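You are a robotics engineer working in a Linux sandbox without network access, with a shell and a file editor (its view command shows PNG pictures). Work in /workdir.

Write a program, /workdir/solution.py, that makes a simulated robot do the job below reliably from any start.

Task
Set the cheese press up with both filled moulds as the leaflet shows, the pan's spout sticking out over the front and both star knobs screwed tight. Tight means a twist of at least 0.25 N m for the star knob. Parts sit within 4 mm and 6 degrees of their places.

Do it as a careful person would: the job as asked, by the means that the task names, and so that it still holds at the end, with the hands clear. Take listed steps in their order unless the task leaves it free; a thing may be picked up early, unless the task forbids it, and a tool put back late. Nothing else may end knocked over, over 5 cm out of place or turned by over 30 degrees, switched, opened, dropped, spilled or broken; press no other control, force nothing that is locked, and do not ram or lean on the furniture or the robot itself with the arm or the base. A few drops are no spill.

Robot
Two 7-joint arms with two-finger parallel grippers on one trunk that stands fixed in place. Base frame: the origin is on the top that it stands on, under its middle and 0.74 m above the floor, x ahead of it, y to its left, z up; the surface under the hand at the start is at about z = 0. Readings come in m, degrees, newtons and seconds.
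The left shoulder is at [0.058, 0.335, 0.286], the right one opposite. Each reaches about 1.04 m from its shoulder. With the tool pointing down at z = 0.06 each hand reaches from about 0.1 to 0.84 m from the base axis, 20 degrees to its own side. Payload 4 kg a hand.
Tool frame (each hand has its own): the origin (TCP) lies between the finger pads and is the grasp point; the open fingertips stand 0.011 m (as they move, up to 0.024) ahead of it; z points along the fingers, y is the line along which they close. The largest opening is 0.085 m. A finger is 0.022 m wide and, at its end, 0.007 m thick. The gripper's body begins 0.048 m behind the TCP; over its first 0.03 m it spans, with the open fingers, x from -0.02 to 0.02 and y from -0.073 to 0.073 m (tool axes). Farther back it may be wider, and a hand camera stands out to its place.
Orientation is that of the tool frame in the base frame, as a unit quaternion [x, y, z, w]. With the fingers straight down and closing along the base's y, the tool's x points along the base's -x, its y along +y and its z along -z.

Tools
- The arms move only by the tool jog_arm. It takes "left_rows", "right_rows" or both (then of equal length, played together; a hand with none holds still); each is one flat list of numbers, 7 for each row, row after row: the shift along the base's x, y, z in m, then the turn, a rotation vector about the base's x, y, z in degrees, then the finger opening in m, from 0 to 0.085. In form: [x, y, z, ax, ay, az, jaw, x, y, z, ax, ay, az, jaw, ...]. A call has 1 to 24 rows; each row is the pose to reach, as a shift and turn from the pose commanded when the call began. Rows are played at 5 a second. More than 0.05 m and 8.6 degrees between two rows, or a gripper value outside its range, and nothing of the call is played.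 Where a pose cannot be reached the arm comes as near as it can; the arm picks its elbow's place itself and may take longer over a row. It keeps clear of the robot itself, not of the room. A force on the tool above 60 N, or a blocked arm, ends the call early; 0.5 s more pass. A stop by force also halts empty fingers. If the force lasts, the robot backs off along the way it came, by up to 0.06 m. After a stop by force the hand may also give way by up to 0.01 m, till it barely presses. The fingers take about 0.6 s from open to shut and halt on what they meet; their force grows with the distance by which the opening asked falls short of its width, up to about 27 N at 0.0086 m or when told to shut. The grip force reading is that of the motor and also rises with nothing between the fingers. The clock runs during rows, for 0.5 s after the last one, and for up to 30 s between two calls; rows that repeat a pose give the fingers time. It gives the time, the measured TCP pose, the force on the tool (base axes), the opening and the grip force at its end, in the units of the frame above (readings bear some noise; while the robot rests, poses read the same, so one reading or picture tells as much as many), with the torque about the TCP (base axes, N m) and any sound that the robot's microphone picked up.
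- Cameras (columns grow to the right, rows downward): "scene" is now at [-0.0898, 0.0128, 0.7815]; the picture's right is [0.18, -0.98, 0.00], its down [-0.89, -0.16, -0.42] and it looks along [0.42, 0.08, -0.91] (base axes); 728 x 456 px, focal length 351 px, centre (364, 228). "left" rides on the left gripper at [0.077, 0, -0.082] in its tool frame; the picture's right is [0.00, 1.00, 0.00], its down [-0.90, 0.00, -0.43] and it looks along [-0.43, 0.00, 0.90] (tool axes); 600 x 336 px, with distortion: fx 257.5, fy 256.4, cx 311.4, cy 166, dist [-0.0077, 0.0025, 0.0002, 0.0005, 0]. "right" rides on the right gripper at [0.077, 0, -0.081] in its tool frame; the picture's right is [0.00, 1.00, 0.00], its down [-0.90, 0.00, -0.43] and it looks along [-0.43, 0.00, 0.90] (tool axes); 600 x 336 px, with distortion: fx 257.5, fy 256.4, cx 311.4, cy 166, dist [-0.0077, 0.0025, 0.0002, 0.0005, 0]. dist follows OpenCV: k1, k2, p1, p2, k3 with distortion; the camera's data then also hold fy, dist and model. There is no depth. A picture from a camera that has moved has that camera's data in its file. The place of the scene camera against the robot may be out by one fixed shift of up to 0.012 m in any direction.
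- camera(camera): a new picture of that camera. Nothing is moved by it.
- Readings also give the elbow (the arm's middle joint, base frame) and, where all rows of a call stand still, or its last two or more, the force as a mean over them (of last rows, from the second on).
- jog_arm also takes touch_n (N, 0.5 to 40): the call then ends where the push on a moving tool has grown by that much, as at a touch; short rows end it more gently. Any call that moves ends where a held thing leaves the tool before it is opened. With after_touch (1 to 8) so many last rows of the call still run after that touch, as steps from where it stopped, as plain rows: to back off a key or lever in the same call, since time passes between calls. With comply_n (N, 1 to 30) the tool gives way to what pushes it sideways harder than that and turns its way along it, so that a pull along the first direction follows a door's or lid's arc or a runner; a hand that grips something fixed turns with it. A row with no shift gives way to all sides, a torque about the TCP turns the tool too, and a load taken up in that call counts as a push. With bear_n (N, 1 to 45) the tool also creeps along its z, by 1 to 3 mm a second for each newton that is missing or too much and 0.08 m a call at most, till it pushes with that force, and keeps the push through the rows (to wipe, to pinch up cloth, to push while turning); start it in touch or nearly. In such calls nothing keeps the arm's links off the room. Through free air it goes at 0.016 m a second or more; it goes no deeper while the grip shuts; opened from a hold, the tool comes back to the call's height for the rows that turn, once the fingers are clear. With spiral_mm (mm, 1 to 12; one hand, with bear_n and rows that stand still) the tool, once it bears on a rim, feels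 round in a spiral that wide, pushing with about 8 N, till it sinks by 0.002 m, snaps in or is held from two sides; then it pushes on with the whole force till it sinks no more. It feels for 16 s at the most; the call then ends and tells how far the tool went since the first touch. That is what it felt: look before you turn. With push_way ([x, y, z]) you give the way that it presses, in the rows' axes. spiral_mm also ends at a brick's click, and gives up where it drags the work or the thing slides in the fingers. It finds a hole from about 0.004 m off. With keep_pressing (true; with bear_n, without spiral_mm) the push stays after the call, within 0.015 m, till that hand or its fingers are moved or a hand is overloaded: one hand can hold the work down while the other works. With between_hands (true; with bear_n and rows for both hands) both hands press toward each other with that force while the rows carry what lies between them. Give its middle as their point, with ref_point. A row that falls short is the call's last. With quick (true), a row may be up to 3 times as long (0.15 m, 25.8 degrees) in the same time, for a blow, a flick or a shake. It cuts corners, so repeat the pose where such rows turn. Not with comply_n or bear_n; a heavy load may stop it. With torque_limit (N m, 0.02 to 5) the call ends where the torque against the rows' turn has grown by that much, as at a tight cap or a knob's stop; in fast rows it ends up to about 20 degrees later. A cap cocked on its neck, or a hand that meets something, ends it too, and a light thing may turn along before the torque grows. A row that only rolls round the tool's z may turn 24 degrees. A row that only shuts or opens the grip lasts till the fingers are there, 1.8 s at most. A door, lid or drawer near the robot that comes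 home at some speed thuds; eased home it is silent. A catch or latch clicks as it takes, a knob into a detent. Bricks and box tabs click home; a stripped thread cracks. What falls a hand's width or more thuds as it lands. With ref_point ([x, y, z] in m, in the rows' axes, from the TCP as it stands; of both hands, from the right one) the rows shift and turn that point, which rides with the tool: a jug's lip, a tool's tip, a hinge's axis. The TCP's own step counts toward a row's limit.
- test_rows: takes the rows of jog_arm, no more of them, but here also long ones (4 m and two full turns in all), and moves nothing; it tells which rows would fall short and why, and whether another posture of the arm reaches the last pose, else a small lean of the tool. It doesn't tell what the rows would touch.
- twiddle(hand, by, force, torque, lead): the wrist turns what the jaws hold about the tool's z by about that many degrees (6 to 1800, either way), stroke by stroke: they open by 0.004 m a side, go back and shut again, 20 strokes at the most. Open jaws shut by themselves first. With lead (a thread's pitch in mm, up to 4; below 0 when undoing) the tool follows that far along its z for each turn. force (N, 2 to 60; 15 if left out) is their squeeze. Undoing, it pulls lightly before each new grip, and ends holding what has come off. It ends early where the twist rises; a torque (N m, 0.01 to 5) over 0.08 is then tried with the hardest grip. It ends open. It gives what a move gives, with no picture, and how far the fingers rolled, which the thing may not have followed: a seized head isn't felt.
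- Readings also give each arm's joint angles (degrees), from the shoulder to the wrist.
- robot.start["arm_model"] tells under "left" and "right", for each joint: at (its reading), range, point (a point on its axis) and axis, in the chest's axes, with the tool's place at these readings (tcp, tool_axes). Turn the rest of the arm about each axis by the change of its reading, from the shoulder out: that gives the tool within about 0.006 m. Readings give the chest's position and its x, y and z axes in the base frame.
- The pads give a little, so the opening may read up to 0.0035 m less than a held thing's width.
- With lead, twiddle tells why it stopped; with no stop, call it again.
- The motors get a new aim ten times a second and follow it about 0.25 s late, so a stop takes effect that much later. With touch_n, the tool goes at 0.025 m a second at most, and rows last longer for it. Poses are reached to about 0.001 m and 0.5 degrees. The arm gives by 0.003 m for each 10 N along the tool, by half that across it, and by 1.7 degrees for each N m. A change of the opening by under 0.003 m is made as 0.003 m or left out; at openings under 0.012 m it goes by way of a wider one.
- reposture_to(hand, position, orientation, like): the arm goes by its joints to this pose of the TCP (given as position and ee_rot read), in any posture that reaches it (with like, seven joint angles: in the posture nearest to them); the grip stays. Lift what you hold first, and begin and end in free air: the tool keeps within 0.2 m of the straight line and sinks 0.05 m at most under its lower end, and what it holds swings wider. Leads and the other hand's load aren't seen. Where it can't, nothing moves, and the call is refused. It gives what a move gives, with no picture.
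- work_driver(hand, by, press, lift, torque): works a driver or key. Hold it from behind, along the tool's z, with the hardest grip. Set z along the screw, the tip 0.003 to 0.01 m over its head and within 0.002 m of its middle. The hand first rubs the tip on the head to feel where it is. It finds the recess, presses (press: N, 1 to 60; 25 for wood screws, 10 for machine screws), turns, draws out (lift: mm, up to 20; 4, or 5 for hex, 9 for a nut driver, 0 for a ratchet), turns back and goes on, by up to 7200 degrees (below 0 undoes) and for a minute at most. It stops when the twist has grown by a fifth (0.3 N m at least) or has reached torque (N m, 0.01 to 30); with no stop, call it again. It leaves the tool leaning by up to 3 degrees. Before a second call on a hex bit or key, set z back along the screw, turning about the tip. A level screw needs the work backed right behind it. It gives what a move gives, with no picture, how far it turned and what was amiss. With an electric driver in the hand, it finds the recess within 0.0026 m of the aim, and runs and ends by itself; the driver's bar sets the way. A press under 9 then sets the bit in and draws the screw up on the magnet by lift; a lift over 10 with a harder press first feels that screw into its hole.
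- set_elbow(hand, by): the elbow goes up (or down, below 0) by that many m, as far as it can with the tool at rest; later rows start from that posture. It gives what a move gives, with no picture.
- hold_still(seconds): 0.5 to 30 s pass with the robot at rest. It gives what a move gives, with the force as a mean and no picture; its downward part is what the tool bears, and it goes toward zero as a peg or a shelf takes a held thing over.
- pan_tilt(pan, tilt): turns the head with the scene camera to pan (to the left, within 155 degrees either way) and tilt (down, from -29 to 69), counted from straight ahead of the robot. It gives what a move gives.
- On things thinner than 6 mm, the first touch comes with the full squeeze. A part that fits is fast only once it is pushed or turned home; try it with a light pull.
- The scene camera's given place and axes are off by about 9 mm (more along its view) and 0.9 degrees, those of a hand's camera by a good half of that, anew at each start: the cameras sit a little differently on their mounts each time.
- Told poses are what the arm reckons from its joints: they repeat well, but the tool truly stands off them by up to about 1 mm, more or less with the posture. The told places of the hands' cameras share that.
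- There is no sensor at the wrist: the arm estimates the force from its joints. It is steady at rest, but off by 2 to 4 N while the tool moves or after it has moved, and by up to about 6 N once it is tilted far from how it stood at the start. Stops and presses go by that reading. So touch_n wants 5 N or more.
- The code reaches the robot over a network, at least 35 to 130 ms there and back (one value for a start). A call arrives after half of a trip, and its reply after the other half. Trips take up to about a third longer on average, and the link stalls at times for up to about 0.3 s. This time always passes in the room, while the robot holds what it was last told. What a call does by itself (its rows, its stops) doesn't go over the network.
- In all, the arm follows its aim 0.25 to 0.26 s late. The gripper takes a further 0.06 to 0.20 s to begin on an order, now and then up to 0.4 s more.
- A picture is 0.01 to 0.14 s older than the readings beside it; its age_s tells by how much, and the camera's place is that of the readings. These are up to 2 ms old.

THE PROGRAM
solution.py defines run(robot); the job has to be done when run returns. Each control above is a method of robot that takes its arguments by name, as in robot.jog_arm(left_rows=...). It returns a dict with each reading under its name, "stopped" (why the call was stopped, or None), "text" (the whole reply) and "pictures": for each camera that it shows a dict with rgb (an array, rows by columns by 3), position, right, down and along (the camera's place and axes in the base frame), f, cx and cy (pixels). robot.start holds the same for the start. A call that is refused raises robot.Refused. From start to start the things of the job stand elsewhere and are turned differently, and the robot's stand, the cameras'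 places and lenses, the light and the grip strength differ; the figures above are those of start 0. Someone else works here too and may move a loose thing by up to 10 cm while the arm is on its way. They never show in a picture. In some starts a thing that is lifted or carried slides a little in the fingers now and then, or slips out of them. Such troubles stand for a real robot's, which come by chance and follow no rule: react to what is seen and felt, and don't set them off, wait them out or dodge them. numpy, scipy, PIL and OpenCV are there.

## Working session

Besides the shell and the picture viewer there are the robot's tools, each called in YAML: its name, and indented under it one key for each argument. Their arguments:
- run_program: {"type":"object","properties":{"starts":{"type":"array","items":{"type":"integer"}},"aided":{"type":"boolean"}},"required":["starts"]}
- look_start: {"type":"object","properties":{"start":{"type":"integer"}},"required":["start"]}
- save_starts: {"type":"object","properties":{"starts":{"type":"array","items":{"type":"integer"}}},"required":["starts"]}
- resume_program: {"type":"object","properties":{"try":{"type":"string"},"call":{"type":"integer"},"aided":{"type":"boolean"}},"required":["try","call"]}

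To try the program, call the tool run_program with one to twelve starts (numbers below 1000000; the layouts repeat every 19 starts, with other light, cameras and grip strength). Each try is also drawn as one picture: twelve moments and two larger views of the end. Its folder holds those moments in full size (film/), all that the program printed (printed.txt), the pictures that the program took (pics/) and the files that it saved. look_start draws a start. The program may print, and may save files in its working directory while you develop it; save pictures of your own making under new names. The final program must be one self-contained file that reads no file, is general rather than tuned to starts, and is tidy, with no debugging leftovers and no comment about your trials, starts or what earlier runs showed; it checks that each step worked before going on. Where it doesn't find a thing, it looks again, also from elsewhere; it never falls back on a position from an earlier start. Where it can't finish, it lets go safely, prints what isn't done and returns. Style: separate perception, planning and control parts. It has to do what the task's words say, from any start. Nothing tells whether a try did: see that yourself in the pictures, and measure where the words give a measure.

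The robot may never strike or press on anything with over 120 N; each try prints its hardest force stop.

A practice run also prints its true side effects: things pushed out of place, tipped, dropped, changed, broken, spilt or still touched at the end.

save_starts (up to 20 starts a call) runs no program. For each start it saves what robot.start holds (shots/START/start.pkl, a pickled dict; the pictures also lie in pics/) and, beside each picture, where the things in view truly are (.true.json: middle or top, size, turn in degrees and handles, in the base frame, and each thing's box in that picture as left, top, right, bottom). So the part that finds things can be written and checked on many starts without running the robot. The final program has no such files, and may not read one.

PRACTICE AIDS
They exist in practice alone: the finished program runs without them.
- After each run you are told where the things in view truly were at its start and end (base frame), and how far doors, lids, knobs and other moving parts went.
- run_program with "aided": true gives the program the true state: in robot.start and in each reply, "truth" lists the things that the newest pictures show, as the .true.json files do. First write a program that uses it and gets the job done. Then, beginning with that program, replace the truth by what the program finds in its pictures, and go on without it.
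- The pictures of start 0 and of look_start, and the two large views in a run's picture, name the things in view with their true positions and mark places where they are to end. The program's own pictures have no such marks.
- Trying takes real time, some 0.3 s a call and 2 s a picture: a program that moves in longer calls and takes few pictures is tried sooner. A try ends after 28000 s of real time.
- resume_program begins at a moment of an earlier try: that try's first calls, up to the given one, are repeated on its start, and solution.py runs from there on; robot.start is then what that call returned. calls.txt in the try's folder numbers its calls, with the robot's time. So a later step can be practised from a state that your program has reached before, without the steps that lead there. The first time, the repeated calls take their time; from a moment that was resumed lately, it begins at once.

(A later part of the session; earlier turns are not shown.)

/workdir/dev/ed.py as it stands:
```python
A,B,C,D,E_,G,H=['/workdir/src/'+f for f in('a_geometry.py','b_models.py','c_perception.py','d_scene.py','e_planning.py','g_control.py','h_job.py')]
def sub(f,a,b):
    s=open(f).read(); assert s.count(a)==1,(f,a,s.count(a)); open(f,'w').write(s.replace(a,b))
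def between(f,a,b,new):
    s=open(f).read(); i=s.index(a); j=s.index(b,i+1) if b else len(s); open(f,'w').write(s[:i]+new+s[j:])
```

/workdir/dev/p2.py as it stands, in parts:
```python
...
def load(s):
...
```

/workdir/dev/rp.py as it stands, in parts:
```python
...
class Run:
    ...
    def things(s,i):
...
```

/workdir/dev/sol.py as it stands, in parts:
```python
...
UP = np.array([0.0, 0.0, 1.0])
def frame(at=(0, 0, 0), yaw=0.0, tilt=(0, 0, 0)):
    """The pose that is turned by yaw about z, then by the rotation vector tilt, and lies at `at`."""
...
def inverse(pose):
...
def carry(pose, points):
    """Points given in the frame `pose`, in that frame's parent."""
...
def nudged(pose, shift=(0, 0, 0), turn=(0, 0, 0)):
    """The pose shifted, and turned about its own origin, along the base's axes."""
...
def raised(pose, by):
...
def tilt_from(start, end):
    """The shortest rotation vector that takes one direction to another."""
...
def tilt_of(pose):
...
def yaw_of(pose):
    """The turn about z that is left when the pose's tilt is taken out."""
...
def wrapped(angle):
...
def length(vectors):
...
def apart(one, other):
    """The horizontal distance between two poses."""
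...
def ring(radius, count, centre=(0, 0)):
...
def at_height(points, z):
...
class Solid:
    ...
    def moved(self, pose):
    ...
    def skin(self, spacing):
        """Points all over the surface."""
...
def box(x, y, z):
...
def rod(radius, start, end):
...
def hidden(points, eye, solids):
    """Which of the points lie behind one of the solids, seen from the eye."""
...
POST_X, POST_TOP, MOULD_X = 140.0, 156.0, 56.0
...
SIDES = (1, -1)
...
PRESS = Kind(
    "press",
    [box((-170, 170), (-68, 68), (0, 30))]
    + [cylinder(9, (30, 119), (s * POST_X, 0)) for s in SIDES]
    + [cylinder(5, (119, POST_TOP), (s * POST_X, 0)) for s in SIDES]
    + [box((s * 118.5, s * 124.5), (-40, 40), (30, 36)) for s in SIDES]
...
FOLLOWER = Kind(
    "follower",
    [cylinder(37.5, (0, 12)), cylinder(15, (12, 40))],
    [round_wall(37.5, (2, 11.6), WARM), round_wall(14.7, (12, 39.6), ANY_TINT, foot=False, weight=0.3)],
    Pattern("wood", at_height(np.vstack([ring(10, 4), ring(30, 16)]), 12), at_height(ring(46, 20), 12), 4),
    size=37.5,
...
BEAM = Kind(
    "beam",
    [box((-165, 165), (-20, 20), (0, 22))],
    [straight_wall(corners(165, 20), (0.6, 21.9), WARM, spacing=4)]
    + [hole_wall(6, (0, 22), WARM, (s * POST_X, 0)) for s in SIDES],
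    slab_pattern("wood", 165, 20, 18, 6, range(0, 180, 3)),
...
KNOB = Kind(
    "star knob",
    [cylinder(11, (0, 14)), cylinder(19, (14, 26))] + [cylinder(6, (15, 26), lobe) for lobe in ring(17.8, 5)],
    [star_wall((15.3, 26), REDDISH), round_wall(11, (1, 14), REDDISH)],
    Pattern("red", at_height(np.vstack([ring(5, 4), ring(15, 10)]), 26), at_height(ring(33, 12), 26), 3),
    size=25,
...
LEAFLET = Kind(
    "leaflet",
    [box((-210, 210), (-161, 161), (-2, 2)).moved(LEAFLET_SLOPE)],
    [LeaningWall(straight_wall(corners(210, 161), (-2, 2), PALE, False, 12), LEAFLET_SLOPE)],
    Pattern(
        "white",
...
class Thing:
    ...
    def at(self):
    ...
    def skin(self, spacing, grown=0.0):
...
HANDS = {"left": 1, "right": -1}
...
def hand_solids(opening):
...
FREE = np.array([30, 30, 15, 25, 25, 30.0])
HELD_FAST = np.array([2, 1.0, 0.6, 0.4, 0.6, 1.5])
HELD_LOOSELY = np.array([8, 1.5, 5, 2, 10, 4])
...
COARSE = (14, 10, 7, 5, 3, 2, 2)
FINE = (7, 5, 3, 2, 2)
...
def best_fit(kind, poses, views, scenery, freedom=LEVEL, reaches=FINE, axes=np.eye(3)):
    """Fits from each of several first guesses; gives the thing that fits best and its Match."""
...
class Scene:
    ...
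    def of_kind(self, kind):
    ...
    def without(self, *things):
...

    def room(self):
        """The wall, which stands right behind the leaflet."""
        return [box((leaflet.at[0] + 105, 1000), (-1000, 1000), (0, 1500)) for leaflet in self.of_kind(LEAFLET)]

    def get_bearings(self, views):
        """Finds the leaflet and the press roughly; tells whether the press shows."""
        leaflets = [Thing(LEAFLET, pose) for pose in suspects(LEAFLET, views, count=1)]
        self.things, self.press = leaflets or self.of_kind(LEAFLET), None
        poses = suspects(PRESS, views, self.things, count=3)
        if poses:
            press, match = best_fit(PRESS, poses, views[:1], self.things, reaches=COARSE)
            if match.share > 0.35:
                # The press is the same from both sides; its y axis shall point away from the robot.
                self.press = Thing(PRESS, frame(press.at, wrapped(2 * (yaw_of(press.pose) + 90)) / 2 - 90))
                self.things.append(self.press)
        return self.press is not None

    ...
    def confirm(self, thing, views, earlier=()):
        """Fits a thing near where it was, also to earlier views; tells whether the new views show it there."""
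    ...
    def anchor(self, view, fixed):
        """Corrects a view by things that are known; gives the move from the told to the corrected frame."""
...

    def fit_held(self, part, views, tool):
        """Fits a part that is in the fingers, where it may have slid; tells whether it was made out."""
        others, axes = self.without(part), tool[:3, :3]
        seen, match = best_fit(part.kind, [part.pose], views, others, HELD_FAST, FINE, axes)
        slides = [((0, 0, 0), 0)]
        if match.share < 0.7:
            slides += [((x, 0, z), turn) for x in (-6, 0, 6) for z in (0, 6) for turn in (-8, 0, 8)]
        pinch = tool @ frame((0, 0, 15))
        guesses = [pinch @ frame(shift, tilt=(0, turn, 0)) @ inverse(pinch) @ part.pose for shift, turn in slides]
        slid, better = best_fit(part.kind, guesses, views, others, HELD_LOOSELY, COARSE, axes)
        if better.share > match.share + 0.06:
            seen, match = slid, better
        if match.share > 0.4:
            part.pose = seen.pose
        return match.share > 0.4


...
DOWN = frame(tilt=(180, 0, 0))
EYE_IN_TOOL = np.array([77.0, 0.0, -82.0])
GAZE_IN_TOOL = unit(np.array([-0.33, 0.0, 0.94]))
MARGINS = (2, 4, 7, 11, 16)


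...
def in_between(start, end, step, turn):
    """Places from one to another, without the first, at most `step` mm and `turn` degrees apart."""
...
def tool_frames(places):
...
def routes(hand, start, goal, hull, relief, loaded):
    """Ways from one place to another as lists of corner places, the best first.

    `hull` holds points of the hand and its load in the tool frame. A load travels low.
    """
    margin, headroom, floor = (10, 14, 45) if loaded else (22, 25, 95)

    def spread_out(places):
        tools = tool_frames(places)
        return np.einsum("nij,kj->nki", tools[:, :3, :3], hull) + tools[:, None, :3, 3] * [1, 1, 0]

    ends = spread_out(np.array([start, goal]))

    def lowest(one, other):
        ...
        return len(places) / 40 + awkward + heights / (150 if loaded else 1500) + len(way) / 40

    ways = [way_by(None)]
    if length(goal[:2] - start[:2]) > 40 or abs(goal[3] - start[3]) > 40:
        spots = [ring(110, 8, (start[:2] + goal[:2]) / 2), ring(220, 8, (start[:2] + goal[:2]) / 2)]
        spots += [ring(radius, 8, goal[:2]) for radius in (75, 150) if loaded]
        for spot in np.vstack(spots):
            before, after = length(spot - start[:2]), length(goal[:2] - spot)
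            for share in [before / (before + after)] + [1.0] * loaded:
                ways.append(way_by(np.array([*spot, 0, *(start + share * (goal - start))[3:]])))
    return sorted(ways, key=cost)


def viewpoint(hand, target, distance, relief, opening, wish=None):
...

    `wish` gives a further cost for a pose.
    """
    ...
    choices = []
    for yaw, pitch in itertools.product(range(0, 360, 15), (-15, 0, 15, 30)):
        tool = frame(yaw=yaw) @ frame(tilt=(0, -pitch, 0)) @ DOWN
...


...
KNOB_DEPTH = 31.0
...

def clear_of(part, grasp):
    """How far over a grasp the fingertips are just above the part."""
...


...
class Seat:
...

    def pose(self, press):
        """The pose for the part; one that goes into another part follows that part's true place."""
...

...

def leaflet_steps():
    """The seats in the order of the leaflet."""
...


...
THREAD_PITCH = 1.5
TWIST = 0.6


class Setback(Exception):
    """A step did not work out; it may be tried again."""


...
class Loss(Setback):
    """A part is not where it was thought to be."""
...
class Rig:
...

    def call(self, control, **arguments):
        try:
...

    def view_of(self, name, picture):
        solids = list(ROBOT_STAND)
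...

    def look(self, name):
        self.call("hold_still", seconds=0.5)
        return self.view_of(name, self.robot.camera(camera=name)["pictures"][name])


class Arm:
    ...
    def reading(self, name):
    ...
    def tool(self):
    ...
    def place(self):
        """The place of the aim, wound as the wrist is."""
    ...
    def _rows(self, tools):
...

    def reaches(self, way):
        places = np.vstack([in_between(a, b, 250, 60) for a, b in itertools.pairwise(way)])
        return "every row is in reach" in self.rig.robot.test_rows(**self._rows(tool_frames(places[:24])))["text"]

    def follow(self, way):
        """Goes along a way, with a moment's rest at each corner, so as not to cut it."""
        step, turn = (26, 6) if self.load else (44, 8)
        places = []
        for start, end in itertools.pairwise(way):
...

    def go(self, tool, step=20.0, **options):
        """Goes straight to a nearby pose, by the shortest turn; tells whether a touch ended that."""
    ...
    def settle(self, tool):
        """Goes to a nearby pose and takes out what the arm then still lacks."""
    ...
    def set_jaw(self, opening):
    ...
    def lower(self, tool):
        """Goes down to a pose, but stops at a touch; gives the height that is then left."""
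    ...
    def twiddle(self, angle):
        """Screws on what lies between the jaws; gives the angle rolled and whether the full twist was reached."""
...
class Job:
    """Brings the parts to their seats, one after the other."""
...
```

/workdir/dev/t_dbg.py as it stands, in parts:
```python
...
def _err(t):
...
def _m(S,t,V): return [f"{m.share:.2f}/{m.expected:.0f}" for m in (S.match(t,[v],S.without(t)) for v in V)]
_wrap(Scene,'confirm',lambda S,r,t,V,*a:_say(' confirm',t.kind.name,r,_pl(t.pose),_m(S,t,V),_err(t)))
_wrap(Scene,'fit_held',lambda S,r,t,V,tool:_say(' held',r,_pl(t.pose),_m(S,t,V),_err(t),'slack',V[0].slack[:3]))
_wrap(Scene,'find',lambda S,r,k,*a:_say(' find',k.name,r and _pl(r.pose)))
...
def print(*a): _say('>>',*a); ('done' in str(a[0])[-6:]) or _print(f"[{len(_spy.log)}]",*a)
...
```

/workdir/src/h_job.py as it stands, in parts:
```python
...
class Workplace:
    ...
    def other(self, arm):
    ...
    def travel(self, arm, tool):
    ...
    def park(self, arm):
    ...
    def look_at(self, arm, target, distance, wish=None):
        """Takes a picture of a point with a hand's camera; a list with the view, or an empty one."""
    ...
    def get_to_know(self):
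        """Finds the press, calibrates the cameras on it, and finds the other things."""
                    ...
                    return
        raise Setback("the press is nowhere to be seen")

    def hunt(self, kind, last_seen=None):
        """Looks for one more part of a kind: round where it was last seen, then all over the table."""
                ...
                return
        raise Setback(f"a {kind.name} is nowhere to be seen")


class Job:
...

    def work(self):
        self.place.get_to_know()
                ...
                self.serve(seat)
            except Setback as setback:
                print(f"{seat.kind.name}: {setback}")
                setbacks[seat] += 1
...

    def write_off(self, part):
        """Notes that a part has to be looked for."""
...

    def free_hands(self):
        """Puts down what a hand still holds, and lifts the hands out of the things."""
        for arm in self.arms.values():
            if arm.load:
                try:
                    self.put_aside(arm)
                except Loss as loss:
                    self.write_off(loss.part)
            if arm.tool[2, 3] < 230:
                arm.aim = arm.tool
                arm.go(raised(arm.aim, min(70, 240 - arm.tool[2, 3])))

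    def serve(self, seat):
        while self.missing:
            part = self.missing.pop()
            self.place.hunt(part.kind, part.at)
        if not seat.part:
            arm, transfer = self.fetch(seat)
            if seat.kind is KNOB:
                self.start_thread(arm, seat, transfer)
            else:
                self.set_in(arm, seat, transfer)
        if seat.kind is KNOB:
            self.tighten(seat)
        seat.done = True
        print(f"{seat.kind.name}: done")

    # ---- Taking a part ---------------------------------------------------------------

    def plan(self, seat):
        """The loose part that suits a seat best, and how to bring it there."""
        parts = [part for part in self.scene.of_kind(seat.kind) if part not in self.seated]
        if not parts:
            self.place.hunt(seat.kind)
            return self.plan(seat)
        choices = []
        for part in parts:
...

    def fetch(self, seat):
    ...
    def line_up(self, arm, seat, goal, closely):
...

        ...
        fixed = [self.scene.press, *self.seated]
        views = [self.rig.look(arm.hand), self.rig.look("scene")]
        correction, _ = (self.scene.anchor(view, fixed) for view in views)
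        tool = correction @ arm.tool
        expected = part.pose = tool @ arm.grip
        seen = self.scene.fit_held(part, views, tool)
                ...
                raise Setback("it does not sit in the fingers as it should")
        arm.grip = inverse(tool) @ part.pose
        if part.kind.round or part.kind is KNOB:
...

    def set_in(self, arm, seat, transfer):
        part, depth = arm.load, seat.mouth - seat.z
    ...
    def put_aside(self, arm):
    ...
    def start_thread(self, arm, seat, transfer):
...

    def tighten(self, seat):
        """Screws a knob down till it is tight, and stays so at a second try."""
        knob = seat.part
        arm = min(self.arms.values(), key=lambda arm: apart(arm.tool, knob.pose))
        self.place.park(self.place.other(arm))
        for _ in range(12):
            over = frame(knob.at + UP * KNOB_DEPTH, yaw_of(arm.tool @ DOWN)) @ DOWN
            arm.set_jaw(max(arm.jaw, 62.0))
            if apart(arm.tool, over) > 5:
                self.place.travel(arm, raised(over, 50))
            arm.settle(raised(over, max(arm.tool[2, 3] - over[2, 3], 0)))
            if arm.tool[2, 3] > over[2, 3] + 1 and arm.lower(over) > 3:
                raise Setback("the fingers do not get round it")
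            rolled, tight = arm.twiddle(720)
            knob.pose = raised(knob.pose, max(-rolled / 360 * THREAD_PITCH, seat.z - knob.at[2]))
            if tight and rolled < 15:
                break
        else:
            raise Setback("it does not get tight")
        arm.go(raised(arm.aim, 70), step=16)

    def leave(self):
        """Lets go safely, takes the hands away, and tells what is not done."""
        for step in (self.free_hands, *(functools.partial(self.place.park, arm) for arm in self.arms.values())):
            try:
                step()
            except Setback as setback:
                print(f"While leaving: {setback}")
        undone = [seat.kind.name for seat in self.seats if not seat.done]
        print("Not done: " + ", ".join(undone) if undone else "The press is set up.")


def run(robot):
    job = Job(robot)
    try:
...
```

```bash
cd /workdir/dev && python - <<'E'
from ed import *
# --- control
sub(G,"TWIST = 0.6","TWIST = 0.42")
between(G,"    def call(self, control","    def view_of",'''    def ask(self, control, **arguments):
        try:
            return getattr(self.robot, control)(**arguments)
        except self.robot.Refused as refusal:
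            raise Setback(f"{control} was refused: {refusal}") from refusal

    def call(self, control, **arguments):
        self.readings = self.ask(control, **arguments)
        return self.readings

''')
sub(G,'self.robot.camera(camera=name)["pictures"][name]','self.ask("camera", camera=name)["pictures"][name]')
between(G,"    def reaches(self, way):","    def follow",'''    def reaches(self, way):
        places = np.vstack([in_between(a, b, 250, 60) for a, b in itertools.pairwise(way)])
        try:
            return "every row is in reach" in self.rig.ask("test_rows", **self._rows(tool_frames(places[:24])))["text"]
        except Setback:
            return False

''')
# --- planning
sub(E_,"(10, 14, 45) if loaded","(10, 14, 30) if loaded")
sub(E_,"[before / (before + after)] + [1.0] * loaded","[before / (before + after)] + [0.0, 1.0] * loaded")
sub(E_,"    return sorted(ways, key=cost)","    return sorted((way for way in ways if max(place[2] for place in way) < HIGHEST), key=cost)")
sub(E_,"MARGINS = (2, 4, 7, 11, 16)","MARGINS = (2, 4, 7, 11, 16)\nHIGHEST = 560.0")
sub(E_,"(-15, 0, 15, 30)):","(-15, 0, 15, 30, 45, 60)):")
sub(E_,'''def clear_of(part''','''def with_sight(points, solids):
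    """A cost for tool poses whose camera has one of the solids between itself and the points."""
    return lambda tool: 3 * hidden(points, carry(tool, EYE_IN_TOOL), solids).mean()


def clear_of(part''')
between(E_,"    def pose(self, press):","def leaflet_steps",'''    def nominal(self, press):
        return press.pose @ frame((self.x, 0, self.z))

    def pose(self, press):
        """The pose to aim at; a part that goes into another one is aimed halfway to that part's true place."""
        if not self.within:
            return self.nominal(press)
        holder = self.within.nominal(press)
        error = inverse(holder) @ self.within.part.pose
        turn = 0 if self.within.kind.round else wrapped(2 * yaw_of(error)) / 2
        return holder @ frame((*error[:2, 3] / 2, 0), turn / 2) @ inverse(holder) @ self.nominal(press)

    def holds(self, part, press):
        """Whether a part sits in this place; a knob may be anywhere on its thread."""
        error = inverse(self.nominal(press)) @ part.pose
        askew = min(abs(wrapped(yaw_of(error) - spin)) for spin in self.kind.spins) * (len(self.kind.spins) < 3)
        highest = 2.5 + (self.kind is KNOB) * (self.mouth - self.z - 2.5)
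        play = 3.4 if self.kind is FOLLOWER else 2.7
        return length(error[:2, 3]) < play and -2.5 < error[2, 3] < highest and max(tilt_of(error), askew) < 3.5


''')
# --- scene
between(D,"    def room(self):","    def get_bearings",'''    def room(self):
        """The wall, which stands right behind the leaflet and the other things."""
        depths = [leaflet.at[0] + 105 for leaflet in self.of_kind(LEAFLET)]
        depths += [thing.skin(40)[:, 0].max() + 14 for thing in self.without(*self.screens)]
        return [box((max(depths), 1000), (-1000, 1000), (0, 1500))] if self.of_kind(LEAFLET) else []

''')
between(D,"    def fit_held(self",None,'''    def fit_held(self, part, views, tool, grip):
        """Fits a part that was taken by a grip, and may have slid since; tells whether it was made out."""
        others, axes = self.without(part), tool[:3, :3]
        part.pose = tool @ grip
        seen, match = best_fit(part.kind, [part.pose], views, others, HELD_FAST, FINE, axes)
        slides = [((0, 0, 0), 0)]
        if match.share < 0.7:
            slides += [((x, 0, z), turn) for x in (-6, 0, 6) for z in (0, 6) for turn in (-8, 0, 8)]
        pinch = tool @ frame((0, 0, 15))
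        guesses = [pinch @ frame(shift, tilt=(0, turn, 0)) @ inverse(pinch) @ part.pose for shift, turn in slides]
        slid, better = best_fit(part.kind, guesses, views, others, HELD_LOOSELY, COARSE, axes)
        if better.share > match.share + 0.05 + length(tilt_from(slid.pose[:3, 2], seen.pose[:3, 2])) / (3 * part.kind.size):
            seen, match = slid, better
        if match.share > 0.4:
            part.pose = seen.pose
        return match.share > 0.4
''')
E
grep -n "held" ../runs/015_*/trace.txt ../runs/014_*/trace.txt | cut -c3-220 | awk '{ $1=$1; print }' | sed 's/slack.*//; s/.runs.//; s/trace.txt:[0-9]*://' | head -70
```

```text
015_start0/[110] held True (268.5,0.2,38.4) y-90.1 t6.4 ['0.86/49', '0.76/110'] err[ 0.4 -0.6 -0.2] tilt 6.4/7 
015_start0/[114] held True (268.5,0.5,38.6) y-90.4 t6.8 ['0.82/49', '0.75/110', '0.90/52'] err[ 0.3 -0.4 -0.1] tilt 6.8/7 
015_start0/[153] held True (264.4,-0.3,68.5) y89.8 t0.6 ['0.81/105', '0.00/0'] err[-0.4 -0.4 -0.5] tilt 0.6/1 
015_start0/[189] held True (265.7,56.5,61.5) y29.4 t0.2 ['0.81/77', '0.91/102'] err[-0.4 -0.5 -0.5] tilt 0.2/1 
015_start0/[224] held True (264.7,-55.8,61.7) y15.0 t0.3 ['0.89/75', '0.91/105'] err[-0.2 0.2 -0.3] tilt 0.3/0 
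015_start0/[263] held True (264.9,54.7,117.8) y60.0 t0.4 ['0.76/35', '0.70/32'] err[-0.1 -0.2 0.8] tilt 0.4/1 
015_start0/[297] held True (264.9,-56.4,118.4) y29.6 t0.2 ['0.64/35', '0.67/36'] err[-1.1 -0.5 0.4] tilt 0.2/0 
015_start0/[331] * jog_arm ['stopped in row 8 (left hand): the held thing left the tool; the commanded pose is now the measured one'] [515. 194.5 77.5] [-0.3, -2.2, 1.7]
015_start0/[375] held True (265.0,-1.2,171.6) y89.9 t0.1 ['0.60/42', '0.75/158'] err[-0. -0.2 0.6] tilt 0.1/0 
015_start0/[380] held True (265.0,-1.1,171.7) y89.7 t0.4 ['0.63/43', '0.75/158', '0.78/71'] err[0. 0. 0.7] tilt 0.4/0 
015_start0/[414] * jog_arm ['stopped in row 7 (right hand): the held thing left the tool; the commanded pose is now the measured one'] [380. 7.1 90.1] [2.5, 1.5, -0.5]
015_start0/[464] held True (263.8,-140.4,171.2) y-15.3 t0.2 ['0.63/25', '0.53/11'] err[-0.2 -0.4 0.2] tilt 0.2/1 
015_start0/[502] held True (264.2,140.6,172.0) y-15.1 t0.5 ['0.78/24', '0.00/0'] err[-0.8 0.5 0. ] tilt 0.5/0 
015_start0/[540] held True (265.3,-140.4,171.5) y74.8 t0.3 ['0.72/41', '0.44/10'] err[ 1.3 1.7 -0.5] tilt 0.3/1 
015_start0/[572] * jog_arm ['stopped in row 3 (right hand): the held thing left the tool; the commanded pose is now the measured one'] [ 285.2 -122.8 226. ] [2.1, 1.2, -1.1]
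015_start0/[572] >> Giving up: the right arm was stopped: stopped in row 3 (right hand): the held thing left the tool; the commanded pose is now the measured one
015_start1/[109] held True (315.6,-50.0,51.3) y-89.4 t0.5 ['0.68/37', '0.94/118'] err[0.5 0.8 0.2] tilt 0.5/0 
015_start1/[145] held True (314.9,-49.2,68.4) y89.9 t0.4 ['0.87/101', '0.89/114'] err[-0.2 -0.2 -0.6] tilt 0.4/0 
015_start1/[185] held True (315.8,6.7,62.9) y45.1 t1.1 ['0.79/79', '0.87/103'] err[-0.6 -1.4 -0.1] tilt 1.1/2 
015_start1/[220] held True (315.4,-104.5,61.6) y74.9 t0.3 ['0.90/77', '0.88/102'] err[ 0.4 0.3 -0.4] tilt 0.3/1 
015_start1/[255] held True (316.5,8.7,117.8) y44.7 t0.3 ['0.61/34', '0.55/34'] err[-0.4 0.7 -0.2] tilt 0.3/0 
015_start1/[312] held True (316.7,8.4,118.3) y29.9 t0.2 ['0.83/40', '0.48/26'] err[-0.3 0.5 -0.7] tilt 0.2/0 
015_start1/[367] held True (315.4,8.7,119.0) y-45.0 t0.3 ['0.65/33', '0.67/51'] err[-0.6 0.6 -0. ] tilt 0.3/0 
015_start1/[423] held True (313.0,8.5,117.8) y60.0 t17.4 ['0.66/43', '0.62/33'] err[ 2.9 0.1 -1.1] tilt 17.4/1 
015_start1/[423] held True (313.0,8.5,117.9) y60.0 t17.5 ['0.66/43', '0.62/33'] err[ 2.9 0.1 -1.1] tilt 17.5/1 
015_start1/[436] held True (312.9,7.8,122.2) y60.1 t0.6 ['0.85/39', '0.21/10'] err[-0.4 -0.2 0.2] tilt 0.6/1 
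015_start1/[436] held True (312.9,7.8,122.2) y60.1 t0.6 ['0.85/40', '0.21/10'] err[-0.3 -0.2 0.2] tilt 0.6/1 
015_start1/[487] held True (317.0,7.6,118.1) y-14.7 t0.1 ['0.65/34', '0.51/32'] err[0.1 0.6 0.1] tilt 0.1/0 
015_start1/[500] held True (314.5,9.0,128.1) y-14.9 t11.1 ['0.56/42', '0.61/27'] err[ 2.2 -0.2 2.7] tilt 11.1/0 
015_start1/[500] held True (314.6,9.0,128.2) y-14.9 t11.1 ['0.58/42', '0.60/27'] err[ 2.2 -0.3 2.8] tilt 11.1/0 
015_start1/[548] held True (317.4,8.2,118.1) y-14.9 t0.3 ['0.65/34', '0.53/32'] err[-0.6 0.1 0.1] tilt 0.3/0 
015_start1/[561] held True (314.7,9.1,127.1) y-14.9 t11.1 ['0.61/41', '0.59/27'] err[2.4 0.2 2.7] tilt 11.1/0 
015_start1/[561] held True (314.7,9.1,127.2) y-14.9 t11.1 ['0.62/41', '0.59/27'] err[2.5 0.2 2.8] tilt 11.1/0 
015_start1/[611] held True (317.2,8.6,118.1) y-15.0 t0.5 ['0.65/34', '0.53/32'] err[-0.6 0.7 0.1] tilt 0.5/0 
015_start1/[624] held True (315.2,9.4,125.7) y-14.9 t1.5 ['0.59/33', '0.53/29'] err[-0.3 0.3 0.7] tilt 1.5/0 
015_start1/[624] held True (313.3,9.9,126.1) y-14.8 t17.8 ['0.68/45', '0.54/29'] err[ 3.2 -0.6 0.1] tilt 17.8/0 
015_start1/[674] held True (317.3,8.4,118.2) y-14.6 t0.2 ['0.64/33', '0.52/32'] err[-0.6 0.4 0.2] tilt 0.2/1 
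015_start1/[687] held True (315.1,9.6,127.8) y-14.7 t11.2 ['0.59/39', '0.57/28'] err[2.8 0.5 3.5] tilt 11.2/0 
015_start1/[687] held True (315.1,9.6,127.9) y-14.7 t11.3 ['0.59/39', '0.57/28'] err[2.9 0.5 3.5] tilt 11.3/0 
015_start2/[109] held True (316.2,51.1,50.9) y-90.1 t0.0 ['0.73/49', '0.94/116'] err[ 1.2 0.1 -0.1] tilt 0.0/1 
015_start2/[146] held True (312.9,50.5,66.6) y90.1 t0.2 ['0.82/104', '0.94/113'] err[-1.2 0.6 -0.4] tilt 0.2/0 
015_start2/[185] held True (314.5,108.6,62.5) y75.2 t0.9 ['0.85/80', '0.87/102'] err[ 0. 0.7 -0.5] tilt 0.9/1 
015_start2/[221] held True (315.3,-3.7,61.7) y30.2 t0.1 ['0.88/77', '0.88/101'] err[ 0.2 0.3 -0.3] tilt 0.1/0 
015_start2/[259] held True (315.3,106.7,117.9) y45.4 t0.3 ['0.74/34', '0.66/32'] err[ 0.2 0.7 -0.1] tilt 0.3/0 
015_start2/[295] held True (315.0,-4.0,117.6) y60.1 t0.5 ['0.75/36', '0.64/29'] err[ 0.1 1.1 -0.4] tilt 0.5/1 
015_start3/[108] held True (315.5,249.0,51.7) y-89.6 t0.1 ['0.69/40', '0.87/139'] err[ 0.5 -0. 2.7] tilt 0.1/1 
015_start3/[143] held True (313.0,250.3,68.3) y89.6 t0.4 ['0.71/104', '0.94/108'] err[-1.1 -0.7 -0.7] tilt 0.4/0 
015_start3/[179] held True (315.7,306.5,62.0) y59.1 t0.3 ['0.74/76', '0.89/105'] err[-0.4 -0.4 0. ] tilt 0.3/1 
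015_start3/[212] held True (316.6,194.0,61.3) y44.7 t0.2 ['0.70/77', '0.89/106'] err[-0.5 -0. 0.3] tilt 0.2/1 
015_start3/[279] held True (315.5,305.8,117.3) y45.0 t0.1 ['0.70/34', '0.49/34'] err[-0.5 -0.1 0.3] tilt 0.1/0 
015_start3/[310] * jog_arm ['stopped in row 14 (left hand): the held thing left the tool; the commanded pose is now the measured one'] [422.1 87.3 117.1] [0.2, 1.5, -1.7]
014_start0/[107] held True (264.6,0.2,53.4) y-89.9 t0.2 ['0.80/47', '0.92/110'] err[ 0.6 -0.8 -0.6] tilt 0.2/0 
014_start0/[175] held True (264.2,1.2,68.5) y89.8 t0.5 ['0.78/105', '0.93/112'] err[-0.7 0.3 -0.5] tilt 0.5/1 
014_start0/[211] held True (264.1,58.0,61.8) y29.6 t0.1 ['0.85/77', '0.92/103'] err[-1.9 -0. -0.2] tilt 0.1/1 
014_start0/[246] held True (265.0,-55.2,61.0) y15.0 t1.2 ['0.90/75', '0.89/105'] err[-0.4 0.3 0. ] tilt 1.2/1 
014_start0/[284] held True (264.1,57.9,118.1) y60.1 t0.4 ['0.74/38', '0.74/34'] err[-0.9 0.1 0.1] tilt 0.4/1 
014_start0/[319] held True (265.1,-55.1,119.3) y30.2 t0.2 ['0.59/35', '0.73/36'] err[-0.9 -0.1 0.3] tilt 0.2/0 
014_start0/[364] held True (264.5,0.7,171.4) y89.7 t0.1 ['0.63/45', '0.72/158', '0.79/71'] err[-0.5 0.7 0.4] tilt 0.1/0 
014_start0/[398] * jog_arm ['stopped in row 6 (right hand): the held thing left the tool; the commanded pose is now the measured one'] [389. 41.4 89.4] [0.9, 0.8, -0.4]
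014_start0/[448] held True (262.8,-140.7,171.6) y-0.0 t0.3 ['0.67/25', '0.59/11'] err[-1.2 -0.7 0.6] tilt 0.3/1 
014_start0/[485] held True (264.9,140.1,172.2) y-14.9 t0.2 ['0.78/24', '0.00/0'] err[-1.1 0.1 0.2] tilt 0.2/0 
014_start0/[522] held True (267.0,-143.8,164.5) y76.0 t3.0 ['0.70/42', '0.40/10'] err[ 1.3 -0.5 -2.5] tilt 3.0/1 
```

```bash
cd /workdir/dev && python - <<'E'
from ed import *
between(H,"    def work(self):","    def write_off",'''    def loose(self, kind):
        return [part for part in self.scene.of_kind(kind) if part not in self.seated]

    def work(self):
        self.place.get_to_know()
        setbacks = {seat: 0 for seat in self.seats}
        while seat := next((seat for seat in self.seats if not seat.done), None):
            try:
                self.free_hands()
                self.serve(seat)
            except Setback as setback:
                print(f"{seat.kind.name}: {setback}")
                setbacks[seat] += 1
                if setbacks[seat] >= self.TRIES_PER_SEAT:
                    raise Impasse(f"the {seat.kind.name} was tried too often") from setback
                if isinstance(setback, Loss):
                    self.write_off(setback.part)

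''')
between(H,"    def free_hands(self):","    # ---- Taking a part",'''    def free_hands(self):
        """Puts down what a hand still holds, and lifts the hands out of the things."""
        for arm in self.arms.values():
            if arm.load:
                try:
                    self.put_aside(arm)
                except Loss as loss:
                    self.write_off(loss.part)
            if arm.tool[2, 3] < 200:
                arm.aim = arm.tool
                arm.go(raised(arm.aim, min(70, 210 - arm.tool[2, 3])))

    def serve(self, seat):
        while self.missing:
            self.place.hunt(self.missing[-1].kind, self.missing[-1].at)
            self.missing.pop()
        if not seat.part and not self.loose(seat.kind):
            self.place.hunt(seat.kind)
        seat.part = seat.part or next((part for part in self.loose(seat.kind) if seat.holds(part, self.scene.press)), None)
        if not seat.part:
            arm, transfer = self.fetch(seat)
            if seat.kind is KNOB:
                self.start_thread(arm, seat, transfer)
            else:
                self.set_in(arm, seat, transfer)
        if seat.kind is KNOB:
            self.tighten(seat)
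        seat.done = True
        print(f"{seat.kind.name}: done")

''')
between(H,"    def plan(self, seat):","        choices = []",'''    def plan(self, seat):
        """The loose part that suits a seat best, and how to bring it there; a stray one on the press goes first."""
        parts = self.loose(seat.kind)
        strays = [part for part in parts if part.at[2] > 20 and apart(part.pose, self.scene.press.pose) < PRESS.size
                  and not any(other.kind is part.kind and other.holds(part, self.scene.press) for other in self.seats)]
        parts = strays or parts
''')
between(H,"        expected = part.pose = tool @ arm.grip","        arm.grip = inverse(tool) @ part.pose",'''        seen = self.scene.fit_held(part, views, tool, arm.grip)
        slide = inverse(tool @ arm.grip) @ part.pose
        if closely or part.kind is BEAM or not seen or length(slide[:3, 3]) > 2 or tilt_of(slide) > 2.5:
            for view in self.side_view(arm, hover):
                self.scene.anchor(view, fixed)
                seen = self.scene.fit_held(part, [*views, view], tool, arm.grip)
            if not seen:
                raise Setback("it does not sit in the fingers as it should")
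''')
sub(H,'''    def set_in(self, arm''','''    def side_view(self, arm, pose):
        """A picture of an arm's load, which is at the pose, with the other hand's camera."""
        helper, kind = self.place.other(arm), arm.load.kind
        ends = carry(pose, [(s * POST_X * (kind is BEAM), 0, 0) for s in SIDES])
        target = max(ends, key=lambda end: end[1] * HANDS[helper.hand])
        hand = [solid.moved(arm.tool) for solid in hand_solids(arm.opening)]
        wish = with_sight(target + at_height(ring(min(kind.size, 40), 8), 0), hand)
        for distance in (240, 300, 370):
            if views := self.place.look_at(helper, target, distance, wish):
                return views
        return []

    def set_in(self, arm''')
between(H,"    def tighten(self, seat):","    def leave",'''    def tighten(self, seat):
        """Screws a knob down till it takes the full twist twice, and sees that it sits on its washer."""
        knob = seat.part
        arm = min(self.arms.values(), key=lambda arm: apart(arm.tool, knob.pose))
        self.place.park(self.place.other(arm))
        stops = 0
        for _ in range(12):
            self.reach_round(arm, knob)
            rolled, stopped = arm.twiddle(30 if stops else 720)
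            knob.pose = raised(knob.pose, max(-rolled / 360 * THREAD_PITCH, seat.z - knob.at[2]))
            stops = stops + 1 if stopped else 0
            if stops == 2:
                break
        else:
            raise Loss(knob, "it does not get tight")
        arm.go(raised(arm.aim, 70), step=16)
        views = self.look_over(arm)
        guesses = [frame(knob.at + UP * rise, spin) for rise in (0, 5) for spin in (0, 24, 48)]
        seen, match = best_fit(KNOB, guesses, views, self.scene.without(knob), ON_THREAD)
        knob.pose = seen.pose
        if not match.good or knob.at[2] > seat.z + 2.5:
            raise Loss(knob, "it does not sit on its washer")

    def reach_round(self, arm, knob):
        """Brings the open fingers round a knob on its rod."""
        over = frame(knob.at + UP * KNOB_DEPTH, yaw_of(arm.tool @ DOWN)) @ DOWN
        if apart(arm.tool, over) > 5 or arm.opening < 50:
            self.place.travel(arm, raised(over, 50))
        arm.set_jaw(max(arm.jaw, 62.0))
        arm.settle(raised(over, max(arm.tool[2, 3] - over[2, 3], 0)))
        if arm.tool[2, 3] > over[2, 3] + 1 and arm.lower(over) > 3:
            raise Loss(knob, "the fingers do not get round it")

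''')
sub(H,'''        views = [self.rig.look(arm.hand), self.rig.look("scene")]
        for view in views:
            self.scene.anchor(view, [self.scene.press, *self.seated])
        if not self.scene.confirm(part, views) or''','''        if not self.scene.confirm(part, self.look_over(arm)) or''')
sub(H,'''    def side_view(self, arm''','''    def look_over(self, arm):
        """Pictures of the press from a hand and from the head."""
        views = [self.rig.look(arm.hand), self.rig.look("scene")]
        for view in views:
            self.scene.anchor(view, [self.scene.press, *(part for part in self.seated if part.kind is not KNOB)])
        return views

    def side_view(self, arm''')
sub(H,'raise Setback(f"a {kind.name} is nowhere to be seen")','raise Impasse(f"a {kind.name} is nowhere to be seen")')
sub(H,'raise Setback("the press is nowhere to be seen")','raise Impasse("the press is nowhere to be seen")')
sub(H,'''    except Setback as setback:
        print(f"Giving up: {setback}")''','''    except (Impasse, Setback) as reason:
        print(f"Giving up: {reason}")''')
sub(G,'''class Setback(Exception):''','''class Impasse(Exception):
    """The job cannot be finished."""


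class Setback(Exception):''')
sub(C,"HELD_FAST =","ON_THREAD = np.array([1, 1, 6, 0, 0, 30.0])\nHELD_FAST =")
sub('/workdir/dev/t_dbg.py',"lambda S,r,t,V,tool:","lambda S,r,t,V,*a:")
E
cat build.py; grep -n "fixed = " ../src/h_job.py
```

```text
import glob,sys
src=''.join(open(f).read() for f in sorted(glob.glob('/workdir/src/*.py')))
open('/workdir/dev/sol.py','w').write(src)
extra=''.join(open('/workdir/dev/'+f).read() for f in sys.argv[1:] if f!='final')
if len(sys.argv)>1: open('/workdir/solution.py','w').write(src+extra)
236:        fixed = [self.scene.press, *self.seated]
```

```bash
cd /workdir/dev && cat > t_knob.py <<'E'

_steps=leaflet_steps
def leaflet_steps(): return _steps()[6:]
_tighten=Job.tighten
def _probe(J,seat):
    _tighten(J,seat)
    knob=seat.part; _print('knob z',knob.at.round(1),_err(knob))
    arm=min(J.arms.values(), key=lambda arm: apart(arm.tool, knob.pose))
    J.reach_round(arm,knob)
    def m():
        J.rig.call('hold_still',seconds=0.5); return arm.reading('moment')[2]
    m0=m(); arm.set_jaw(0.0); out=[m()]; start=arm.aim
    for a in (1,2,3,4,5,6,8,10,12,15,18,22,26,30,40):
        arm.go(nudged(start,turn=UP*a)); out.append(m())
    _print('w',round(arm.opening,1),'m0',m0,'undo',' '.join(f'{x:.2f}' for x in out))
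    out=[]
    for a in (30,22,16,12,8,4,0,-3,-6,-9,-12):
        arm.go(nudged(start,turn=UP*a)); out.append(m())
    _print('redo',' '.join(f'{x:.2f}' for x in out))
    arm.set_jaw(62.); arm.go(raised(arm.aim,70),step=16)
Job.tighten=_probe
E
python build.py t_dbg.py t_knob.py && python -c "import solution" 2>&1 | tail -1; cd .. && python -c "import solution"
```

```text
(no output)
```

run_program:
  starts: [4,10,2]
  aided: true

```text
start 4: the program ran to its end; ended at 947 s after 467 calls; force stops 0; side effects: none; picture: runs/016_start4/film.png
truly, at the start (base frame, m): whey pan middle [0.334, 0.289, 0.011], turned -111.0 degrees; draining grid middle [0.587, 0.254, 0.015], turned -101.0 degrees; filled cheese mould middle [0.173, -0.314, 0.031], turned -75.0 degrees; wooden follower middle [0.182, -0.034, 0.02], turned 146.0 degrees; thick washer middle [0.491, -0.019, 0.003], turned 34.0 degrees; filled cheese mould middle [0.344, -0.473, 0.031], turned -55.0 degrees; wooden follower middle [0.352, -0.34, 0.02], turned -41.0 degrees; press beam middle [0.592, 0.091, 0.011], turned -177.0 degrees; star knob middle [0.508, -0.138, 0.022], turned -103.0 degrees; star knob middle [0.484, -0.344, 0.014], turned -19.0 degrees; leaflet middle [0.692, -0.22, 0.133], turned -90.0 degrees
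truly, at the end (base frame, m): whey pan middle [0.334, 0.289, 0.011], turned -111.0 degrees; draining grid middle [0.587, 0.254, 0.015], turned -101.0 degrees; filled cheese mould middle [0.173, -0.314, 0.031], turned -75.0 degrees; wooden follower middle [0.182, -0.034, 0.02], turned 146.0 degrees; thick washer middle [0.315, -0.19, 0.144], turned 33.0 degrees; filled cheese mould middle [0.344, -0.473, 0.031], turned -55.0 degrees; wooden follower middle [0.352, -0.34, 0.02], turned -41.0 degrees; press beam middle [0.316, -0.05, 0.13], turned 90.0 degrees; star knob middle [0.314, -0.192, 0.16], turned -18.0 degrees; star knob middle [0.317, 0.091, 0.16], turned 115.0 degrees
[182] washer: the washer slipped out of the right hand
knob z [ 315.2 -189.8  146.3] err[1.2 2.2 0.3] tilt 0.0/0
w 46.1 m0 0.01 undo 0.14 0.43 0.16 -0.05 -0.21 -0.01 -0.41 -0.19 -0.49 -0.42 -0.04 -0.32 0.25 0.06 -0.02 -0.04
redo 0.20 0.38 0.58 0.10 0.75 0.32 0.32 0.33 0.66 0.16 0.60
knob z [315.   90.  145.9] err[-2.  -1.  -0.1] tilt 0.0/0
w 46.1 m0 0.12 undo 0.41 -0.14 -0.14 0.06 -0.40 -0.57 -0.56 -0.27 -0.12 -0.21 -0.07 0.21 0.01 0.03 0.02 0.01
redo 0.18 0.33 0.41 -0.11 0.59 0.71 0.64 0.69 0.64 0.61 0.57
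[468] The press is set up.
cpu 62 calls 468

start 10: the program ran to its end; ended at 1022 s after 522 calls; force stops 0; side effects: none; picture: runs/016_start10/film.png
truly, at the start (base frame, m): whey pan middle [0.16, 0.077, 0.011], turned -97.0 degrees; draining grid middle [0.377, 0.178, 0.015], turned -73.0 degrees; filled cheese mould middle [0.231, -0.403, 0.031], turned -70.0 degrees; wooden follower middle [0.404, -0.386, 0.02], turned 94.0 degrees; thick washer middle [0.433, -0.259, 0.011], turned -141.0 degrees; filled cheese mould middle [0.317, -0.582, 0.031], turned 25.0 degrees; wooden follower middle [0.523, -0.452, 0.02], turned -177.0 degrees; thick washer middle [0.466, -0.088, 0.003], turned 47.0 degrees; press beam middle [0.587, 0.136, 0.011], turned -99.0 degrees; star knob middle [0.528, -0.231, 0.022], turned -87.0 degrees; star knob middle [0.514, -0.3, 0.022], turned -90.0 degrees; leaflet middle [0.683, -0.287, 0.133], turned -91.0 degrees
truly, at the end (base frame, m): whey pan middle [0.16, 0.077, 0.011], turned -97.0 degrees; draining grid middle [0.377, 0.178, 0.015], turned -73.0 degrees; filled cheese mould middle [0.231, -0.403, 0.031], turned -70.0 degrees; wooden follower middle [0.404, -0.386, 0.02], turned 94.0 degrees; thick washer middle [0.316, -0.29, 0.144], turned -138.0 degrees; filled cheese mould middle [0.317, -0.582, 0.031], turned 25.0 degrees; wooden follower middle [0.523, -0.452, 0.02], turned -177.0 degrees; press beam middle [0.315, -0.149, 0.13], turned -90.0 degrees; star knob middle [0.315, -0.012, 0.16], turned 1.0 degrees; star knob middle [0.315, -0.292, 0.16], turned 3.0 degrees
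[181] washer: the washer slipped out of the right hand
knob z [ 314.3 -290.2  146.5] err[-0.7  1.8  0.5] tilt 0.0/0
w 46.4 m0 0.05 undo 0.28 -0.41 -0.35 -0.11 0.03 0.03 -0.48 -0.44 0.05 -0.31 0.02 0.01 -0.06 -0.07 -0.03 -0.11
redo -0.01 0.06 0.14 0.16 -0.22 -0.10 0.23 0.26 0.04 0.02 0.39
knob z [314.3  -9.6 145.7] err[-0.7  2.4 -0.3] tilt 0.0/0
w 46.4 m0 0.11 undo 0.28 -0.07 -0.36 -0.36 -0.37 -0.33 -0.04 -0.28 -0.41 -0.22 0.12 0.07 -0.10 -0.02 -0.06 -0.01
redo -0.05 0.05 0.04 0.38 0.25 0.28 0.69 0.41 0.22 0.48 0.31
[523] The press is set up.
cpu 73 calls 523

start 2: the program ran to its end; ended at 418 s after 293 calls; force stops 0; side effects: none; picture: runs/016_start2/film.png
truly, at the start (base frame, m): whey pan middle [0.222, 0.397, 0.011], turned -96.0 degrees; draining grid middle [0.45, 0.4, 0.015], turned -24.0 degrees; filled cheese mould middle [0.173, -0.217, 0.031], turned 0.0 degrees; wooden follower middle [0.423, -0.231, 0.02], turned -116.0 degrees; thick washer middle [0.132, 0.0, 0.003], turned -157.0 degrees; filled cheese mould middle [0.285, -0.37, 0.031], turned -68.0 degrees; wooden follower middle [0.441, -0.402, 0.02], turned -111.0 degrees; thick washer middle [0.421, -0.133, 0.008], turned -111.0 degrees; press beam middle [0.607, 0.171, 0.011], turned 4.0 degrees; star knob middle [0.483, -0.035, 0.022], turned -92.0 degrees; star knob middle [0.491, -0.104, 0.022], turned -90.0 degrees; leaflet middle [0.678, -0.127, 0.133], turned -93.0 degrees
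truly, at the end (base frame, m): whey pan middle [0.222, 0.397, 0.011], turned -96.0 degrees; draining grid middle [0.45, 0.4, 0.015], turned -24.0 degrees; filled cheese mould middle [0.173, -0.217, 0.031], turned 0.0 degrees; wooden follower middle [0.423, -0.231, 0.02], turned -116.0 degrees; thick washer middle [0.315, -0.089, 0.144], turned 158.0 degrees; filled cheese mould middle [0.285, -0.37, 0.031], turned -68.0 degrees; wooden follower middle [0.441, -0.402, 0.02], turned -111.0 degrees; thick washer middle [0.487, 0.147, 0.003], turned 27.0 degrees; press beam middle [0.315, 0.05, 0.13], turned -90.0 degrees; star knob middle [0.483, -0.035, 0.022], turned -92.0 degrees; star knob middle [0.491, -0.104, 0.022], turned -90.0 degrees
[146] washer: the right hand found 0 mm instead of the washer
[228] washer: the left hand found 0 mm instead of the washer
[273] washer: the washer slipped out of the left hand
[274] washer: the left arm was stopped: stopped in row 1 (left hand): the held thing left the tool; the commanded pose is now the measured one
[291] washer: there is no way to take it
[291] washer: there is no way to take it
[291] washer: there is no way to take it
[291] washer: there is no way to take it
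[291] washer: there is no way to take it
[291] Giving up: the washer was tried too often
[294] Not done: washer, star knob, star knob
cpu 83 calls 294
```

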